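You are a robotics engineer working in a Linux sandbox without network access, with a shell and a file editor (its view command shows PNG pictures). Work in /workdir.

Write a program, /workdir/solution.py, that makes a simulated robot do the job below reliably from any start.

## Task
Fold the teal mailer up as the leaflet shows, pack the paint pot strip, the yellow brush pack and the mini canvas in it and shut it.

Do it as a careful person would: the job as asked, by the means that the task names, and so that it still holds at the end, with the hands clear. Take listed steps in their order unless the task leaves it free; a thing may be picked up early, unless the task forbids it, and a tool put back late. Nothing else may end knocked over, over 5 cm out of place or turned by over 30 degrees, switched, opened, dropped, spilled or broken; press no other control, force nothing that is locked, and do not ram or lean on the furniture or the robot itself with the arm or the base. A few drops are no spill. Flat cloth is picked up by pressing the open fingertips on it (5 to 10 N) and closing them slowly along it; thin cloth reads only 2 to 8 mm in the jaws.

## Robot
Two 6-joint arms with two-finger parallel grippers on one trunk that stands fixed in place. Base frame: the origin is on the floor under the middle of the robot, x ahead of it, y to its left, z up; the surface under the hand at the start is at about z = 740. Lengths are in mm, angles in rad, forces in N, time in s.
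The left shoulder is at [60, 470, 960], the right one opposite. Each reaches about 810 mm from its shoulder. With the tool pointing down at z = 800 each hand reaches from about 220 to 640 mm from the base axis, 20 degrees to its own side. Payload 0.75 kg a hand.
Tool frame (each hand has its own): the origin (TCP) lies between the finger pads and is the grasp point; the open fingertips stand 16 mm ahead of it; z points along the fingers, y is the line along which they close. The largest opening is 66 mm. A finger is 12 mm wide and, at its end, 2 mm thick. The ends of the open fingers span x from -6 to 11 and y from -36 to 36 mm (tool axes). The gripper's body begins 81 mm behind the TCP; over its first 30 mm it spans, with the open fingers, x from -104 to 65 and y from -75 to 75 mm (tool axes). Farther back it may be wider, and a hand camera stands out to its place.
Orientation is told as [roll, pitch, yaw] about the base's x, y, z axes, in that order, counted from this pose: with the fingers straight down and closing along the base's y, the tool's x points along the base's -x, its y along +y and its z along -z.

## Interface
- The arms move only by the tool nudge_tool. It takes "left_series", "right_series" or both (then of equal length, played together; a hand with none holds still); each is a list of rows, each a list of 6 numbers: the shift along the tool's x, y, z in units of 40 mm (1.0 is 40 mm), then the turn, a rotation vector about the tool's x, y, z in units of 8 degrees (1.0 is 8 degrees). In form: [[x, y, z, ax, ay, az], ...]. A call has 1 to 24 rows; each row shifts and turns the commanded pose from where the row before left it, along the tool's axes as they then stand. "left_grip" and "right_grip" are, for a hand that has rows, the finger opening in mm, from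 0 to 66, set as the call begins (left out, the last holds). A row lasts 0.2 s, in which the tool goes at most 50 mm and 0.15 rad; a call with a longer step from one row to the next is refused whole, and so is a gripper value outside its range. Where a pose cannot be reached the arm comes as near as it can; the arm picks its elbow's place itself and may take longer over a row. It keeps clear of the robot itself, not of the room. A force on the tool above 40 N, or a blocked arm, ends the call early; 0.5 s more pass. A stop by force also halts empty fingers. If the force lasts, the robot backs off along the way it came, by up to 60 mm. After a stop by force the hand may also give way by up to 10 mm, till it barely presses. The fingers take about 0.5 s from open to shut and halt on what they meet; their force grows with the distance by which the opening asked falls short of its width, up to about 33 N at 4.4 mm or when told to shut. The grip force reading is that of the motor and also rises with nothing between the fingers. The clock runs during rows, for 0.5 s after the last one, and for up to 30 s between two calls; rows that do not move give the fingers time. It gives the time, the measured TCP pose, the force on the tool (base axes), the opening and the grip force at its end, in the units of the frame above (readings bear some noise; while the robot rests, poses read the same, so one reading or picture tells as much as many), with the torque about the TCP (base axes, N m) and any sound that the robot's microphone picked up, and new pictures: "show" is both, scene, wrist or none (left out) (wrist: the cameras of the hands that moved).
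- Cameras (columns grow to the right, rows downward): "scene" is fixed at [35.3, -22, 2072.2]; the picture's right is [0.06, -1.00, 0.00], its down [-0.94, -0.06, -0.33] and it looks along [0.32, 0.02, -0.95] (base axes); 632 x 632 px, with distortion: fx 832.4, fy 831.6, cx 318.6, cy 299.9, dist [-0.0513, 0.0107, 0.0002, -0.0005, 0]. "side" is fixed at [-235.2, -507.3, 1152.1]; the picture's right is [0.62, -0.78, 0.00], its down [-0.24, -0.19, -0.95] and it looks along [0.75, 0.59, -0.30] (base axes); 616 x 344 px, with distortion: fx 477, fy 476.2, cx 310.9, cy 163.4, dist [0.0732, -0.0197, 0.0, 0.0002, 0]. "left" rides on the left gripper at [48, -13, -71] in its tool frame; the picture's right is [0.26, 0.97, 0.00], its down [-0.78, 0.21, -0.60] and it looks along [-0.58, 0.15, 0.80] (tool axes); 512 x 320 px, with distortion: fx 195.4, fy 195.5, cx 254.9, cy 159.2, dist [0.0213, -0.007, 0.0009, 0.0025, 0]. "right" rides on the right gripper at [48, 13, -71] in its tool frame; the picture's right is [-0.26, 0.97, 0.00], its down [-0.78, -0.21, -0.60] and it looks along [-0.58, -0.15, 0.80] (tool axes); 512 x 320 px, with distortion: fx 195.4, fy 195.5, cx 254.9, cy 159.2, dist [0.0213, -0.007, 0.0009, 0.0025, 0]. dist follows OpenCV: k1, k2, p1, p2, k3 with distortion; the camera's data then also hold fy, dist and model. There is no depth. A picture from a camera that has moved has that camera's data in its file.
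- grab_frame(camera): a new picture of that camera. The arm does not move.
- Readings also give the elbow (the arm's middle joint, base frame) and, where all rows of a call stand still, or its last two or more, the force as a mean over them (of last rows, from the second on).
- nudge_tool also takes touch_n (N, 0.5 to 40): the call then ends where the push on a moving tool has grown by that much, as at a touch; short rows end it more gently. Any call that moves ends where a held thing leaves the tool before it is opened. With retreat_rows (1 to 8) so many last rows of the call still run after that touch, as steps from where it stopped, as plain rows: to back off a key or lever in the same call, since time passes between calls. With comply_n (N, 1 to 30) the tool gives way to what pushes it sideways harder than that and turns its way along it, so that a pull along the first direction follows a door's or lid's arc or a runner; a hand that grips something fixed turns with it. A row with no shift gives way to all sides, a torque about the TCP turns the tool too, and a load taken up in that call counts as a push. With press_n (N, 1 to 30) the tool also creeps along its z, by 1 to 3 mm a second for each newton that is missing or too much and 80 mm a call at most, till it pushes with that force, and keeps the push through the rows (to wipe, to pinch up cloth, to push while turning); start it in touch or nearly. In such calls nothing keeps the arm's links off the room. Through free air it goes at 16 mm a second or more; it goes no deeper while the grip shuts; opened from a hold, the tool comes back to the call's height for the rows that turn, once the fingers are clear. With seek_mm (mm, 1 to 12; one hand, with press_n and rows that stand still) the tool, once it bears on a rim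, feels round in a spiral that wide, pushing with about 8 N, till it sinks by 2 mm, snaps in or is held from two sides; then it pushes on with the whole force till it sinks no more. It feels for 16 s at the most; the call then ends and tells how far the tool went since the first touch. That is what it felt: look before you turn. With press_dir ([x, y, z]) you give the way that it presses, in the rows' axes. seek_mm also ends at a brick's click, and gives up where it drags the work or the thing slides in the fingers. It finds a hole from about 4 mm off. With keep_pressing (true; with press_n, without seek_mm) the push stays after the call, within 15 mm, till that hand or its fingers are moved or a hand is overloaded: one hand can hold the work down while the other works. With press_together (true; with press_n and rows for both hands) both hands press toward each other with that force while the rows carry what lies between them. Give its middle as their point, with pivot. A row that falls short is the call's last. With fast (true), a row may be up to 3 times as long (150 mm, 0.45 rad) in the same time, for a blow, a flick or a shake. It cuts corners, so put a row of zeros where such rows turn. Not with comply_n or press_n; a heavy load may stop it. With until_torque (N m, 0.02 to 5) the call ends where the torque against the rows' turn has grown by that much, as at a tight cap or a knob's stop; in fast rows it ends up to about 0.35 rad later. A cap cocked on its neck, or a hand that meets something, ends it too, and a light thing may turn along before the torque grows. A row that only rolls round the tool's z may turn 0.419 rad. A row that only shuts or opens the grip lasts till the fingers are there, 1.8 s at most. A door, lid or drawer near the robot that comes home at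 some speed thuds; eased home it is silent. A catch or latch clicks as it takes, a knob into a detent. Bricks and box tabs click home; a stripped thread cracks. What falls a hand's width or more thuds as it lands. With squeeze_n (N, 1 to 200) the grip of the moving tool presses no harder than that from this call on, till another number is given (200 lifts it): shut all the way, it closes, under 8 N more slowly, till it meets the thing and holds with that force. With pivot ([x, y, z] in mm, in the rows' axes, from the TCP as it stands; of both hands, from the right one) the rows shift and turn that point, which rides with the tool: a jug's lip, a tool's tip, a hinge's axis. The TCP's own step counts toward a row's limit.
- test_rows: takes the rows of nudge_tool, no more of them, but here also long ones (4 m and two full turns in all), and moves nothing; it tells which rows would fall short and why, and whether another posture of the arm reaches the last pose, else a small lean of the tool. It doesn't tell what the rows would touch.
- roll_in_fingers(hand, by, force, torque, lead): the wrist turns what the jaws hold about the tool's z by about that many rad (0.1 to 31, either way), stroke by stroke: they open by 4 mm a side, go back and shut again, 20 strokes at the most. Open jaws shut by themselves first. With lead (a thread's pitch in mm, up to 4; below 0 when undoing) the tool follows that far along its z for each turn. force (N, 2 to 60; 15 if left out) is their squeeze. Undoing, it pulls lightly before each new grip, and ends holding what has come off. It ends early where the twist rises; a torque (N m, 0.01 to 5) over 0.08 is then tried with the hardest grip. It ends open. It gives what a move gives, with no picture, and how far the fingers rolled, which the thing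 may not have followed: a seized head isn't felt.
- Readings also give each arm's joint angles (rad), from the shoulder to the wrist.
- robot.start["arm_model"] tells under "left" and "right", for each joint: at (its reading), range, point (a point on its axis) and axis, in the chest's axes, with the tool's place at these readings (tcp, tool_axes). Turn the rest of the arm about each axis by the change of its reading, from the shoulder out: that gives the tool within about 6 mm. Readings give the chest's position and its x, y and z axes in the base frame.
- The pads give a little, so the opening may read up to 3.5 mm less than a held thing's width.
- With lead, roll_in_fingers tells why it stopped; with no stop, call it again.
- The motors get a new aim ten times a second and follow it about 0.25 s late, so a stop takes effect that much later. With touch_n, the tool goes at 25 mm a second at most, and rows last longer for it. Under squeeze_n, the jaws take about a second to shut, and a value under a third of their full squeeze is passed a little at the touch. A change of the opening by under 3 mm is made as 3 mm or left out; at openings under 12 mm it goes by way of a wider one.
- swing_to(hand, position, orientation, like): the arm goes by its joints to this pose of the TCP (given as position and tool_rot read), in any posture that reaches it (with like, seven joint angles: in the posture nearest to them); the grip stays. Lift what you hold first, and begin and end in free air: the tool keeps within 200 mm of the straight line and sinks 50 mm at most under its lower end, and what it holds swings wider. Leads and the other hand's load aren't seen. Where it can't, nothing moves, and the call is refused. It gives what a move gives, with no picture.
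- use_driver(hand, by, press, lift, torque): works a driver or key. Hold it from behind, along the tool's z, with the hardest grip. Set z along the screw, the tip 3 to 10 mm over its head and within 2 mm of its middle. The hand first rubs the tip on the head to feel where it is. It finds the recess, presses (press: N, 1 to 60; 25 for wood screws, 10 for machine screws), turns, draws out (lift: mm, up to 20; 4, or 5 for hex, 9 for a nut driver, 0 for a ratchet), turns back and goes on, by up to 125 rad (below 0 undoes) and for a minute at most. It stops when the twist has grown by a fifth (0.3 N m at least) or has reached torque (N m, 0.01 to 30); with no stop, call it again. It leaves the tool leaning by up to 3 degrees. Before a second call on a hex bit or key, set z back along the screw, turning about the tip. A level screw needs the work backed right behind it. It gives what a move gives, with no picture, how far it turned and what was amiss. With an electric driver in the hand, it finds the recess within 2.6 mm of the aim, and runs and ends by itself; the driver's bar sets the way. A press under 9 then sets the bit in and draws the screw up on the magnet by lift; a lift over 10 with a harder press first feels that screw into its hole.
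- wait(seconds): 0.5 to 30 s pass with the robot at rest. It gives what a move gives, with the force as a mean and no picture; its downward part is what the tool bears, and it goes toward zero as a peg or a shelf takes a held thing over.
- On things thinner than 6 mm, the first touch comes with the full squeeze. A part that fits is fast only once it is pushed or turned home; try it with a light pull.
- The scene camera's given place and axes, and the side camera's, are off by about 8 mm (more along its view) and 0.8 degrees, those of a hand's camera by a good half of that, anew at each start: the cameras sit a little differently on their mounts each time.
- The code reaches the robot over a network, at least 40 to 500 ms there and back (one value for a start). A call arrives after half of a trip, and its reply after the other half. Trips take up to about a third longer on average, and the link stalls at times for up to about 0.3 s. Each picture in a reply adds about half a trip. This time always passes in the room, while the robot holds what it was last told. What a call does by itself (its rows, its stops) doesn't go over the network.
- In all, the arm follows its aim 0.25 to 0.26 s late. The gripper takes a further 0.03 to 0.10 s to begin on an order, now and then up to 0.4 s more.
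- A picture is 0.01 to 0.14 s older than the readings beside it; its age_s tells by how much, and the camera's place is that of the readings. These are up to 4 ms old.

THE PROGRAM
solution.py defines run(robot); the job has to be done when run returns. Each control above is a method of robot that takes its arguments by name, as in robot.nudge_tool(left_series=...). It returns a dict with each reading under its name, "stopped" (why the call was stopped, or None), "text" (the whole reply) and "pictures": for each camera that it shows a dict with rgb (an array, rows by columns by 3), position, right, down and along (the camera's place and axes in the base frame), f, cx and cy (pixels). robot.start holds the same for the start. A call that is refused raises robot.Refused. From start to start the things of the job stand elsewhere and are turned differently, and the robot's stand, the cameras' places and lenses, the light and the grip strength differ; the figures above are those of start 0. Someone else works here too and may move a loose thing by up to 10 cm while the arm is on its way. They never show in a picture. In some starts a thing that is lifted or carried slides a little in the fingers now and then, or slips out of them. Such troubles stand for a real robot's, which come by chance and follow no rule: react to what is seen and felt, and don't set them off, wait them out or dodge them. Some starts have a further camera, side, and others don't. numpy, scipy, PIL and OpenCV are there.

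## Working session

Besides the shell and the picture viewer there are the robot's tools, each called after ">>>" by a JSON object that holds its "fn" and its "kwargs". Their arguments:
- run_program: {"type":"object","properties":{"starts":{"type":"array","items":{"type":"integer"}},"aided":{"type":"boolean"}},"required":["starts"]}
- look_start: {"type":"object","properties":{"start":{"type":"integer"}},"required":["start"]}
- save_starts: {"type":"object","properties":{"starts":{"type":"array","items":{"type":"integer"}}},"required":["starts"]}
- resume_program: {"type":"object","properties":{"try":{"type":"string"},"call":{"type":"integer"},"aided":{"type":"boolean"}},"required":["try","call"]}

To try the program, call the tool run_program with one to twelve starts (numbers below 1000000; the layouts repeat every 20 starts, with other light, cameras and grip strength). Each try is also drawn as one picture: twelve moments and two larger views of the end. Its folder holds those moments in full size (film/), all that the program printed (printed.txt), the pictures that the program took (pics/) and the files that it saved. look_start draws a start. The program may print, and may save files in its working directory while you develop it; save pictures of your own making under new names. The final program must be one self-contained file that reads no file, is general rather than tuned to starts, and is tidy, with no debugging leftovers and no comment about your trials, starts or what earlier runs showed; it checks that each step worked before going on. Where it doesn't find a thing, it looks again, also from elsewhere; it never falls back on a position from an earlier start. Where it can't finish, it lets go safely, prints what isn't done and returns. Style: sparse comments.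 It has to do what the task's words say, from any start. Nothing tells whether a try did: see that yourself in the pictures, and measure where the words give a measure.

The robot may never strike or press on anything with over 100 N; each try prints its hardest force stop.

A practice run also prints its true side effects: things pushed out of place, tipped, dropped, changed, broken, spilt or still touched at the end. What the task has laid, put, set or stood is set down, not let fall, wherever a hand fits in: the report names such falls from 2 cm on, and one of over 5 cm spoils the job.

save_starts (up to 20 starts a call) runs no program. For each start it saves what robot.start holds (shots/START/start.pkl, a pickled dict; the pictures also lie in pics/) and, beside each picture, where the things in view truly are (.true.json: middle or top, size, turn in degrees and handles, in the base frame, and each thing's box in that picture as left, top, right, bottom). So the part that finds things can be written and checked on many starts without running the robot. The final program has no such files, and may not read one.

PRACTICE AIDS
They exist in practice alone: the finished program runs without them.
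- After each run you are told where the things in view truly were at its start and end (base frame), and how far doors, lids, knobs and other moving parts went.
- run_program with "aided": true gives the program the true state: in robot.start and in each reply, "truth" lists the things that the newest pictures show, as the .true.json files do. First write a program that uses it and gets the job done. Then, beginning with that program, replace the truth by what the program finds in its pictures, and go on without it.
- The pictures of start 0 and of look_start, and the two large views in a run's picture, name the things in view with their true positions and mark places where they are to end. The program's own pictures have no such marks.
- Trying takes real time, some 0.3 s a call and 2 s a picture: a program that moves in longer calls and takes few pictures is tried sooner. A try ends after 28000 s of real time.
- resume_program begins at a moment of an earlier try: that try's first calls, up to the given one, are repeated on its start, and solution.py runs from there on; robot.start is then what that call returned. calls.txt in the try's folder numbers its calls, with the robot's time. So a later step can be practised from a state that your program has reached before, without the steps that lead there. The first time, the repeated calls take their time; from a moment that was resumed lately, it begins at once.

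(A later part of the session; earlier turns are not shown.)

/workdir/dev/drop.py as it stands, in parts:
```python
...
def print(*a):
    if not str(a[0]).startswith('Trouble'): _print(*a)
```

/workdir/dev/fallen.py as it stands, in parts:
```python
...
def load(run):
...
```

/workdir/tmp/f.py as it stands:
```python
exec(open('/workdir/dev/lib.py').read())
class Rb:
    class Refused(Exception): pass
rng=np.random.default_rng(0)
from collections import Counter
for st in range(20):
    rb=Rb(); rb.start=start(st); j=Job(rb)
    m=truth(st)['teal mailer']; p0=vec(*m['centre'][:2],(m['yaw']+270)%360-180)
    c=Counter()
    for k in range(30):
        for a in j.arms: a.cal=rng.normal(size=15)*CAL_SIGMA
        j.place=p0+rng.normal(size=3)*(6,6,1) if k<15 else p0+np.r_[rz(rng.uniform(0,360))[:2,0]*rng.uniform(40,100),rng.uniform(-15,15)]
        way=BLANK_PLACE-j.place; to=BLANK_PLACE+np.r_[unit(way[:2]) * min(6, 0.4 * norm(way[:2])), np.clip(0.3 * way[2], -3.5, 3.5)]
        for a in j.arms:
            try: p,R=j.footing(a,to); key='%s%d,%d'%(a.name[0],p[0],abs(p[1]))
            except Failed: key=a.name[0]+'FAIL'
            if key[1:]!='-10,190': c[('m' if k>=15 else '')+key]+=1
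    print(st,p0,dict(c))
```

```bash
cd /workdir && sed -n '/^ *31[0-9] /p;/^ *32[0-9] /p' runs/090_start55/lines.txt | cut -c1-220; grep -n "def seat_wall" -B3 -A40 src/e_fold.py; grep -n "def fold_side_wall" -A45 src/e_fold.py
```

```text
  310 fold_side_wall/clasp R [-61 -48  20] e[0 0 0] F[-1 -2 19] w1.8 | box [2 2 0] t0 z1 bw=89 fw=90 lbe=85 lfe=91 rbe=86 rfe=88
  311 fold_side_wall/roll_flap L [-11 243  12] e[-1 -2  0] F[-4  1  3] w0.0 | box [2 2 0] t0 z1 bw=89 fw=90 lfe=91 rbe=86 rfe=88
  312 fold_side_wall/roll_flap R [-62 -52  28] e[-1 -1 -2] F[ 3  4 -3] w1.8 | box [1 0 0] t6 z14 bw=89 fw=90 lfe=91 rbe=86 rfe=88 row=5
  313 fold_side_wall/roll_flap L [ -8 214  12] e[2 1 0] F[-2  2  3] w0.0 | box [ 2 -1  0] t6 z14 bw=89 fw=90 lbe=85 lfe=91 rbe=86 rfe=88 row=5
  314 fold_side_wall/roll_flap L [ -8 208  37] e[ 2  3 -1] F[ 4  0 -4] w0.0 | R [-60 -49  20] e[ 1 -1  0] F[ 1 -1 21] w1.8 | box [3 1 0] t0 z1 bw=89 fw=90 lbe=85 lfe=91 liw=9 low=17 lwt=10 rbe=86 rfe=88
  315 fold_side_wall/roll_flap L [-7 91 97] e[3 5 0] F[-4  8  1] w0.0 | R [-60 -49  20] e[ 1 -1  0] F[ 0 -1  6] w1.8 | box [3 0 0] t0 z0 fw=90 lbe=90 lfe=91 liw=11 llw=4 low=90 lwt=14 rbe=86 rfe=88
  316 fold_side_wall/roll_flap L [-7 92 91] e[ 3 -4  6] F[-2  4  3] w50.4 | R [-60 -49  20] e[ 1 -1  0] F[ 1 -1  7] w1.8 | box [4 0 0] t0 z0 fw=90 lbe=90 lfe=91 liw=12 llw=4 low=90 lwt=42 rbe=86 rfe=88
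  317 fold_side_wall/roll_flap L [-7 89 79] e[ 3 -4  5] F[-2  4  2] w64.4 | R [-60 -49  20] e[ 1 -1  0] F[ 0 -1  7] w1.8 | box [4 0 0] t0 z0 fw=90 lbe=90 lfe=91 liw=12 llw=4 low=90 lwt=64 rbe=86 rfe=88
  318 fold_side_wall/roll_flap L [-7 87 58] e[ 3 -1  3] F[-2  5  3] w64.3 | R [-60 -49  20] e[ 1 -1  0] F[ 0 -2  6] w1.8 | box [4 0 0] t0 z0 bw=88 fw=90 lbe=90 lfe=91 liw=11 llw=4 low=90 lwt=89 rbe=86 rfe=88
  319 fold_side_wall/seat_wall L [-5 79 47] e[3 2 1] F[-4  5  2] w56.2 | box [4 0 0] t0 z0 bw=88 fw=90 lbe=90 lfe=91 liw=12 llw=4 low=90 lwt=99 rbe=86 rfe=88
  320 fold_side_wall/seat_wall L [-3 82 36] e[5 0 3] F[ 1 -1  4] w47.2 | box [4 0 0] t0 z0 bw=88 fw=90 lbe=90 lfe=91 liw=27 llw=4 low=90 lwt=100 rbe=86 rfe=88
  321 fold_side_wall/seat_wall L [-1 88 25] e[7 1 2] F[-1  0  3] w38.3 | box [4 0 0] t0 z0 bw=88 fw=90 lbe=90 lfe=90 liw=48 llw=4 low=90 lwt=99 rbe=86 rfe=88
  322 fold_side_wall/seat_wall L [-2 90 20] e[ 6 -1  3] F[ 1 -2  4] w28.6 | box [4 0 0] t0 z0 bw=88 fw=90 lbe=90 lfe=90 liw=57 llw=4 low=90 lwt=99 rbe=86 rfe=88
323 STOP ['fold_side_wall', 'seat_wall'] stopped in row 4 (right hand): the force on the tool passed its limit at 40 N (the reading
  323 fold_side_wall/seat_wall L [-1 99 22] e[7 3 5] F[ 1 -2  3] w8.5 | box [5 0 0] t0 z0 bw=87 fw=89 lbe=90 lfe=90 liw=108 llw=4 low=90 lwt=72 rbe=85 rfe=88
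  324 TROUBLE stopped in row 4 (right hand): the force on the tool passed its limit at 40 N (t [('fold_side_wall', 1411), ('seat_wall', 1464)]
  325 let_go/let_go L [ 1 99 22] e[2 0 1] F[0 0 0] w34.4 | box [4 0 0] t0 z1 bw=87 fw=89 lbe=90 lfe=90 liw=100 llw=4 low=90 lwt=79 rbe=85 rfe=88
  326 let_go/let_go L [ -9 101  52] e[2 2 2] F[ 4 -5 -3] w34.4 | box [4 0 0] t0 z0 fw=90 lbe=90 lfe=90 liw=100 llw=4 low=90 lwt=79 rbe=85 rfe=88
  327 let_go/let_go L [-39 104 127] e[1 4 1] F[ 0  0 -3] w34.4 | box [4 0 0] t0 z0 bw=87 fw=90 lfe=90 liw=100 llw=4 low=90 lwt=80 rbe=85 rfe=88
  328 let_go/let_go R [-58 -48  23] e[1 2 2] F[ 0  0 -3] w27.7 | box [4 0 0] t0 z0 bw=87 fw=90 lfe=90 liw=100 llw=4 low=90 lwt=80 rbe=85 rfe=88
  329 let_go/let_go R [-55 -53  60] e[ 3  5 10] F[ 3  4 -2] w27.7 | box [4 0 0] t0 z0 fw=90 lbe=90 lfe=90 liw=100 llw=4 low=90 lwt=80 rbe=85 rfe=88
236-                    (105, 50, 56, -20, 22), (105, 50, 56, -22, 2)):
237-            self.move(self.braced(arm, [pose(*key)]), grip={arm: key[2]}, step=6)
238-
239:    def seat_wall(self, arm):
240-        """Closes the jaws on the rolled wall and draws it down till its tabs click into the floor."""
241-        def astride(opening, z, lean=0, force=2):
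242-            v = arm.side * (105.5 - max(opening, 10) / 2)
243-            return self.at((-8, v, z), hand(arm, -22, lean, 0), -force * UP)
244-
245-        R, self.heard = hand(arm, -22, 0, 0), ''
246-        for opening, z in ((56, 46), (47, 33), (38, 23), (30, 17)):
247-            self.move({arm: astride(opening, z)}, grip={arm: opening}, step=6)
248-            if self.tips(arm)[2] > z + 9:
249-                raise Failed('the jaws do not go down over the wall')
250-        self.move({arm: astride(18, 17)}, grip={arm: 0}, step=6, hold=3)
251-        for _ in range(3):
252-            self.move({arm: astride(arm.width - 3, 18, 13, -3)}, step=3, hold=2)
253-            self.move({arm: astride(arm.width, 18, 0, 0)}, step=3)
254-            if arm.width < 12:
255-                break
256-        shut = 5 < arm.width < 14
257-        self.move({arm: self.at(self.tips(arm), R, -22 * UP)}, grip={arm: 0}, squeeze_n=14, step=3, hold=4)
258-        self.move({arm: arm.pose()})
259-        v = self.tips(arm)[1]
260-        self.move({arm: arm.goal}, grip={arm: 30}, hold=3, squeeze_n=200)
261-        self.move({arm: [self.at((-8, v, 30), R), self.at((-28, v, 100), R)]}, step=10)
262-        if shut and 'click' not in self.heard:
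263-            R = hand(arm, -15, 10, -90)
264-            top = lambda z, force=0: self.at((-3, v, z), R, -force * UP)
265-            self.reach({arm: arm.route(self.at((-25, v, 110), R)) + [top(76)]}, grip={arm: 0})
266-            self.move({arm: [top(64, 6), top(63, 21)]}, step=4, hold=4)
267-            self.move({arm: [top(66), self.at((-25, v + 10 * arm.side, 120), R)]}, step=8)
268-        return shut
192:    def fold_side_wall(self, arm):
193-        self.clasp(self.other(arm))
194-        sprung = sum(self.angles[name] for name in wall_angles(arm.name, WALL_STATES[0])) > 75
195-        self.expect(wall_angles(arm.name, WALL_STATES[4]))
196-        self.raise_sprung_wall(arm) if sprung else self.roll_flap(arm)
197-        if self.seat_wall(arm):
198-            self.expect(wall_angles(arm.name, WALL_STATES[-1]))
199-            self.expect({arm.name + end + ' ear': 90 for end in (' front', ' back')})
200-        self.unclasp(self.other(arm))
201-
202-    def outer_finger(self, arm, p, opening, lean_u, lean_out, force=0):
203-        R = hand(arm, lean_u, lean_out, 0)
204-        return self.at(p + jaw(R, vec(0, arm.side, 0)) * (opening / 2 + 2), R, (0, -force * arm.side, 0))
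205-
206-    def roll_flap(self, arm):
207-        """The holder tips the mailer, the other hand scoops under the side flap and rolls it over the ears."""
208-        holder, s = self.other(arm), arm.side
209-        held = holder.goal
210-        scoop = lambda v, z: self.outer_finger(arm, vec(-10, v * s, z), 0, 0, 46)
211-        self.reach({arm: arm.route(scoop(250, 50)) + [scoop(243, 13)]}, grip={arm: 0}, tolerance=2.5)
212-        M, pivot = rz(self.place[2]) @ rx(6.5 * s) @ rz(-self.place[2]), on_table(self.place, vec(0, -103 * s, 0))
213-        tipped = Pose(pivot + M @ (held.p - pivot) + 3.25 * UP, M @ held.R)
214-        self.move({holder: [held.pushing(), tipped]}, step=4, hold=2)
215-        self.move({arm: scoop(212, 14)}, step=5)
216-        self.move({arm: [self.outer_finger(arm, under_flap(arm, 12, 6, 6, 44), 0, -2, 44),
217-                         self.outer_finger(arm, under_flap(arm, 16, 7, 7, 42), 0, -3, 43)],
218-                   holder: [held.pushing(), held]}, step=5)
219-        legs = [(0, [(30, 10, 10, 38, -6, 40), (45, 10, 10, 35, -10, 34), (62, 10, 10, 35, -15, 26),
220-                     (80, 12, 12, 35, -20, 18), (90, 18, 14, 35, -22, 14)]),
221-                (50, [(91, 40, 14, 36, -22, 6)]), (64, [(91, 62, 14, 38, -22, 0)]), (64, [(91, 84, 16, 42, -22, 0)])]
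222-        for opening, keys in legs:
223-            poses = [self.outer_finger(arm, under_flap(arm, *key[:4]), opening, *key[4:], 1.5) for key in keys]
224-            self.move(self.braced(arm, poses), grip={arm: opening}, step=7)
225-
226-    def raise_sprung_wall(self, arm):
227-        """Both fingers come from outside, one under the half rolled wall and one on its flap, and stand it up."""
228-        def pose(v, z, opening, lean_u, lean_out):
229-            R = hand(arm, lean_u, lean_out, 0)
230-            p = vec(-10, v * arm.side, z) - opening / 2 * jaw(R, vec(0, arm.side, 0))
231-            return self.at(p, R, (0, -2 * arm.side, 0))
232-
233-        start = pose(230, 14, 66, -4, 54).pushing()
234-        self.reach({arm: arm.route(start.backed(60)) + [start]}, grip={arm: 66}, tolerance=2.5)
235-        for key in ((160, 14, 66, -6, 54), (146, 29, 66, -9, 44), (134, 41, 66, -13, 34), (118, 48, 62, -17, 26),
236-                    (105, 50, 56, -20, 22), (105, 50, 56, -22, 2)):
237-            self.move(self.braced(arm, [pose(*key)]), grip={arm: key[2]}, step=6)
```

```bash
cd /workdir && for f in a_core d_hands e_fold g_lid c_job; do diff old/src_086/$f.py src/$f.py; done; python3 - <<'E'
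import pickle
for run in ('090_start55','089_start47'):
    L=pickle.load(open(f'/workdir/runs/{run}/log.pkl','rb'))
    for e in L:
        if 'passed its limit' in (e['text'] or ''): print(run,e['n'],e['text'][:900])
E
grep -B14 -A3 STOP runs/089_start47/lines.txt | cut -c1-200; grep -n "def clasp" -A28 src/d_hands.py;  grep -n "def braced" -A12 src/*.py
```

```text
13c13,14
< from scipy.optimize import least_squares
---
> from scipy.optimize import least_squares, minimize
> from scipy.spatial import KDTree
123a125,133
> def hand_balls(opening):
>     """Middles (tool axes, from the fingertips) and radii of balls that cover a hand."""
>     balls = [((-80, 0, -140), 45), ((52, 0, -95), 20), ((0, 0, -130), 45), ((0, 0, -175), 45)]
>     for s in (1, -1):
>         balls += [((0, s * 55, -102), 32)]
>         balls += [((0, s * (opening / 2 + d * 0.15), -d), 5 + d * 0.3) for d in (2, 10, 20, 35, 52, 75)]
>     return balls
> 
> 
220,224c230
<         hand = [((-80, 0, -140), 45), ((52, 0, -95), 20), ((0, 0, -130), 45), ((0, 0, -175), 45)]
<         for s in (1, -1):
<             hand += [((0, s * 55, -102), 32)]
<             hand += [((0, s * (self.width / 2 + d * 0.15), -d), 5 + d * 0.3) for d in (2, 10, 20, 35, 52, 75)]
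<         return [(tool.p + tool.R @ p, r) for p, r in hand] + \
---
>         return [(tool.p + tool.R @ p, r) for p, r in hand_balls(self.width)] + \
090_start55 323 t: 654.4
left_position: [413.6, 107.6, 775.4]
left_tool_rot: [-0.016, -0.402, 0.049]
left_contact_force: [-0.2, -0.2, 0.5]
left_mean force: [1.01, -1.52, 2.7]
left_moment: [0.04, -0.07, -0.06]
left_width: 8.5
left_grasp_force: 33.2
left_joint angles: [0.922, 0.665, 0.0, 1.635, -0.534, 0.663, 1.361]
left_elbow: [199.9, 285.0, 1159.0]
right_position: [363.0, -49.3, 777.3]
right_tool_rot: [0.004, 0.37, -1.555]
right_contact_force: [0.7, 0.5, 0.9]
right_mean force: [-0.26, -3.25, 7.6]
right_moment: [-0.13, -0.04, -0.05]
right_width: 2.0
right_grasp_force: 32.8
right_joint angles: [0.855, 0.672, 0.0, 1.602, 0.421, 0.627, 2.096]
right_elbow: [213.0, -294.1, 1158.1]
left joints allow a turn about the tool's z of: [4.363, -1.571]
chest position: [0.1, -0.0, 959.8]
chest axes: [[1.0, 0.0, 0.0], [0.0, 1.0, 0.0], [0.0, 0.0, 1.0]]
stops so far: 1, the hardest at 40 N
stopped in row 4 (right hand): t
089_start47 341 t: 718.0
left_position: [413.5, 127.1, 774.6]
left_tool_rot: [0.065, -0.379, 0.001]
left_contact_force: [1.6, -1.4, -0.1]
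left_mean force: [1.24, -0.08, 2.09]
left_moment: [0.22, 0.22, 0.03]
left_width: 8.1
left_grasp_force: 33.2
left_joint angles: [0.904, 0.658, 0.0, 1.649, -0.525, 0.717, 1.299]
left_elbow: [202.0, 288.9, 1161.0]
right_position: [356.7, -44.5, 774.3]
right_tool_rot: [-0.03, 0.353, -1.642]
right_contact_force: [-0.9, -0.5, 0.2]
right_mean force: [0.57, -1.25, 6.22]
right_moment: [-0.27, -0.18, -0.12]
right_width: 1.9
right_grasp_force: 33.2
right_joint angles: [0.874, 0.681, 0.0, 1.592, 0.393, 0.632, 2.22]
right_elbow: [211.1, -289.0, 1155.0]
left joints allow a turn about the tool's z of: [4.363, -1.745]
chest position: [-0.1, 0.1, 960.0]
chest axes: [[1.0, 0.0, 0.0], [0.0, 1.0, 0.0], [0.0, 0.0, 1.0]]
stops so far: 1, the hardest at 40 N
stopped in row 4 (right hand): t
  327 clasp/pinch R [-61 -48  20] e[1 2 0] F[-2 -3  2] w1.9 | box [1 1 0] t0 z0 bw=86 fw=89 lbe=86 lfe=89 rbe=88 rfe=87
  328 fold_side_wall/clasp R [-61 -49  19] e[0 0 0] F[ 1  0 19] w1.9 | box [1 1 0] t0 z1 bw=86 fw=90 lbe=86 lfe=89 rbe=88 rfe=87
  329 fold_side_wall/roll_flap L [-10 245  11] e[ 0  1 -1] F[-2  1  3] w0.0 | box [1 2 0] t0 z1 bw=86 fw=90 lfe=89 rbe=88 rfe=87
  330 fold_side_wall/roll_flap R [-63 -50  28] e[-2  1 -1] F[ 3  4 -3] w1.9 | box [-1  2  1] t6 z14 bw=86 fw=89 lfe=89 rbe=88 rfe=87 row=5
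  331 fold_side_wall/roll_flap L [-10 214  13] e[0 0 0] F[-4  1  2] w0.0 | box [-1  2  1] t6 z14 bw=86 fw=89 lbe=86 lfe=89 rbe=88 rfe=87 row=5
  332 fold_side_wall/roll_flap L [-10 208  36] e[ 0  3 -3] F[ 3  1 -5] w0.0 | R [-60 -49  19] e[1 0 0] F[ 2  1 18] w1.9 | box [2 1 0] t0 z1 bw=86 fw=89 lbe=86 lfe=89 liw=8 low=16 lwt=9 rbe=88 rfe=87
  333 fold_side_wall/roll_flap L [-10  85  98] e[-1 -1  1] F[-3  4  2] w0.0 | R [-61 -49  19] e[0 0 0] F[ 2 -1  5] w1.9 | box [1 1 0] t0 z0 fw=90 lbe=90 lfe=90 liw=9 llw=3 low=90 lwt=21 rbe=88 rfe=87
  334 fold_side_wall/roll_flap L [-11  91  89] e[-1 -5  4] F[-2  4  3] w49.6 | R [-61 -49  19] e[0 0 0] F[3 1 5] w1.9 | box [1 1 0] t0 z0 fw=90 lbe=90 lfe=90 liw=15 llw=3 low=90 lwt=40 rbe=88 rfe=87
  335 fold_side_wall/roll_flap L [-11  89  78] e[-1 -5  4] F[-3  4  3] w63.6 | R [-61 -49  19] e[0 0 0] F[2 0 6] w1.9 | box [1 1 0] t0 z0 fw=90 lbe=90 lfe=90 liw=15 llw=3 low=89 lwt=61 rbe=88 rfe=87
  336 fold_side_wall/roll_flap L [-11  85  57] e[-1 -3  2] F[-3  4  3] w63.6 | R [-61 -49  19] e[0 0 0] F[2 0 6] w1.9 | box [1 1 0] t0 z0 bw=86 fw=90 lbe=90 lfe=90 liw=14 llw=3 low=90 lwt=85 rbe=88 rf
  337 fold_side_wall/seat_wall L [-9 78 44] e[-1  0 -2] F[-3  5  3] w55.5 | box [1 1 0] t0 z0 bw=86 fw=90 lbe=90 lfe=90 liw=13 llw=3 low=90 lwt=99 rbe=88 rfe=87
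  338 fold_side_wall/seat_wall L [-8 80 34] e[ 0 -2  1] F[ 2 -1  4] w47.4 | box [2 1 0] t0 z0 bw=86 fw=90 lbe=90 lfe=90 liw=28 llw=3 low=90 lwt=99 rbe=88 rfe=87
  339 fold_side_wall/seat_wall L [-7 85 24] e[ 1 -1  1] F[ 0 -2  3] w39.2 | box [1 0 0] t0 z0 bw=86 fw=90 lbe=90 lfe=90 liw=44 llw=3 low=90 lwt=99 rbe=88 rfe=87
  340 fold_side_wall/seat_wall L [-8 90 16] e[ 0 -1 -1] F[ 0 -1  4] w31.1 | box [1 0 0] t0 z0 bw=86 fw=90 lbe=90 lfe=90 liw=58 llw=3 low=90 lwt=99 rbe=88 rfe=87
341 STOP ['fold_side_wall', 'seat_wall'] stopped in row 4 (right hand): the force on the tool passed its limit at 40 N (the reading
  341 fold_side_wall/seat_wall L [-7 98 19] e[1 2 2] F[1 0 2] w8.1 | box [2 0 0] t0 z1 bw=86 fw=88 lbe=90 lfe=90 liw=107 llw=3 low=90 lwt=73 rbe=88 rfe=87
  342 TROUBLE stopped in row 4 (right hand): the force on the tool passed its limit at 40 N (t [('fold_side_wall', 1388), ('seat_wall', 1441)]
  343 let_go/let_go L [-8 99 19] e[-1  0  0] F[-1  1  0] w34.0 | box [1 0 0] t0 z1 bw=86 fw=89 lbe=90 lfe=90 liw=100 llw=3 low=90 lwt=79 rbe=88 rfe=87
--
770 lowering lid [421  16   0] err[2 0 0] lid=51/53
  770 > shutting the lid
  771 shut_lid/tuck_in L [-91 151 189] e[-1  1 -1] F[1 0 2] w35.9 | box [2 0 0] t0 z0 llw=92 lid=51 rlw=96 tf=65
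  772 shut_lid/tuck_in R [82 -9 42] e[-2  2  0] F[-8 -5  1] w0.0 | box [2 0 0] t0 z0 llw=92 lid=51 rlw=96
  773 shut_lid/tuck_in R [ 73 -11  41] e[ 1  0 -1] F[ 8  5 -4] w0.0 | box [2 0 0] t0 z0 llw=92 lid=51 rlw=96
  774 shut_lid/tuck_in L [-49 -21 147] e[-1  4 -6] F[-2  4  1] w35.9 | box [2 0 0] t0 z0 lid=51 rlw=96 tf=65
  775 shut_lid/tuck_in L [-47 -25 151] e[ 1  0 -2] F[-1  2 -1] w35.9 | box [2 0 0] t0 z0 lid=51 rlw=96 tf=65
  776 shut_lid/tuck_in L [-43 -24 115] e[1 1 0] F[-1 -1  3] w36.3 | R [ 73 -11  42] e[1 0 0] F[5 2 4] w0.0 | box [1 0 0] t0 z0 lid=56 rlw=96 tf=83
  777 shut_lid/tuck_in L [-37 -27 105] e[-3 -2  1] F[-6  6  2] w36.3 | R [ 73 -11  42] e[1 0 0] F[6 1 4] w0.0 | box [1 0 0] t0 z0 lid=58 rlw=96 tf=102
  778 shut_lid/tuck_in L [-32 -28 100] e[-2 -3  0] F[-8  7  3] w36.3 | R [ 73 -11  42] e[1 0 0] F[3 0 4] w0.0 | box [1 0 0] t0 z0 lid=60 rlw=96 tf=115
  779 shut_lid/tuck_in L [-32 -27  90] e[-3 -2 -2] F[-5  0  3] w36.3 | R [ 73 -11  42] e[1 0 0] F[ 2 -1  5] w0.0 | box [ 2  0 -1] t0 z0 llw=92 lid=65 rlw=96 tf=117
  780 shut_lid/tuck_in L [-32 -25  80] e[-1  0 -3] F[-4 -1  3] w36.3 | R [ 74 -12  42] e[ 2 -1  0] F[2 1 3] w0.0 | box [ 4  1 -2] t0 z0 llw=92 lid=70 rlw=96 tf=117
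  781 shut_lid/tuck_in L [-35 -23  71] e[ 1  2 -3] F[-2 -1  4] w37.0 | R [ 75 -12  43] e[ 3 -1  1] F[-5 -5  3] w0.0 | box [ 6  1 -3] t0 z0 llw=92 lid=75 rlw=96 tf=109
  782 shut_lid/tuck_in R [ 107 -110  140] e[1 0 1] F[ 8  4 -2] w0.0 | box [ 6  1 -3] t0 z0 llw=92 lid=76 rlw=96 tf=109
783 STOP ['attempt', 'shut_lid'] stopped in row 5 (left hand): the held thing left the tool; the commanded pose is now the 
  783 attempt/shut_lid L [-37 -24  74] e[ 2  1 -1] F[-1  3  0] w35.9 | box [ 6  1 -3] t0 z0 llw=92 lid=76 rlw=96 tf=100
  785 attempt/shut_lid L [-38 -23  74] e[ 1  2 -1] F[ 2 -1  4] w36.3 | R [ 108 -108  154] e[ 2  2 15] F[8 4 0] w0.0 | box [ 6  1 -3] t0 z0 llw=92 lid=76 rlw=96 tf=100
  786 attempt/shut_lid L [-48 -23  62] e[ 2  2 -2] F[2 1 8] w48.1 | box [ 5  1 -3] t0 z0 llw=92 lid=91 rlw=96 tf=89
43:    def clasp(self, arm, v=50, z=20, lean=20):
44-        """Holds the mailer down by its front wall, after drawing it back to its place if it has strayed."""
45-        grasp = lambda: self.at((-61.5, v * arm.side, z), hand(arm, 0, lean, 90))
46-        self.reach({arm: arm.route(self.before_wall(arm), grasp().backed(80 - z))}, grip={arm: 44}, tolerance=3)
47-        self.reach({arm: grasp()}, step=12)
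48-        self.pinch(arm, 'the front wall')
49-        if self.astray(BOX_PLACE, 20, 7):
50-            self.place = BOX_PLACE.copy()
51-            self.reach({arm: grasp()}, step=10)
52-            self.glance()
53-        self.move({arm: arm.pose().pushing(-15 * UP)}, step=4)
54-
55-    def unclasp(self, arm):
56-        light = arm.goal.pushing()
57-        self.move({arm: light})
58-        self.move({arm: light}, grip={arm: 30}, hold=2)
59-        self.move({arm: [light.backed(80 - self.local(light.p)[2]), self.before_wall(arm)]}, step=20, free=True)
60-
61-    def pinch(self, arm, what):
62-        self.move({arm: arm.goal}, grip={arm: 0}, hold=4)
63-        if not 0.7 < arm.width < 6:
64-            raise Failed('%s is not between the fingers' % what)
65-
66-    def astray(self, place, mm, degrees):
67-        return norm(self.place[:2] - place[:2]) > mm or abs(self.place[2] - place[2]) > degrees
68-
69-    def braced(self, arm, poses):
70-        """Paths for both hands: where the other one holds the mailer, it pushes back against these poses."""
71-        holder = self.other(arm)
src/d_hands.py:69:    def braced(self, arm, poses):
src/d_hands.py-70-        """Paths for both hands: where the other one holds the mailer, it pushes back against these poses."""
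src/d_hands.py-71-        holder = self.other(arm)
src/d_hands.py-72-        held = holder.goal
src/d_hands.py-73-        if held.force[2] > -8:
src/d_hands.py-74-            return {arm: poses}
src/d_hands.py-75-
src/d_hands.py-76-        def toward_holder(pose):
src/d_hands.py-77-            push, way = pose.force * LEVEL, (held.p - pose.p) * LEVEL
src/d_hands.py-78-            if push @ way <= 0:
src/d_hands.py-79-                return pose
src/d_hands.py-80-            across = np.cross(UP, push)
src/d_hands.py-81-            return pose.pushing(pose.force + across * np.clip(0.7 * (across @ way) / (push @ way), -0.4, 0.4))
```

```bash
cd /workdir && dev/mk drop - 'DROPS = 2'
```

```text
(no output)
```

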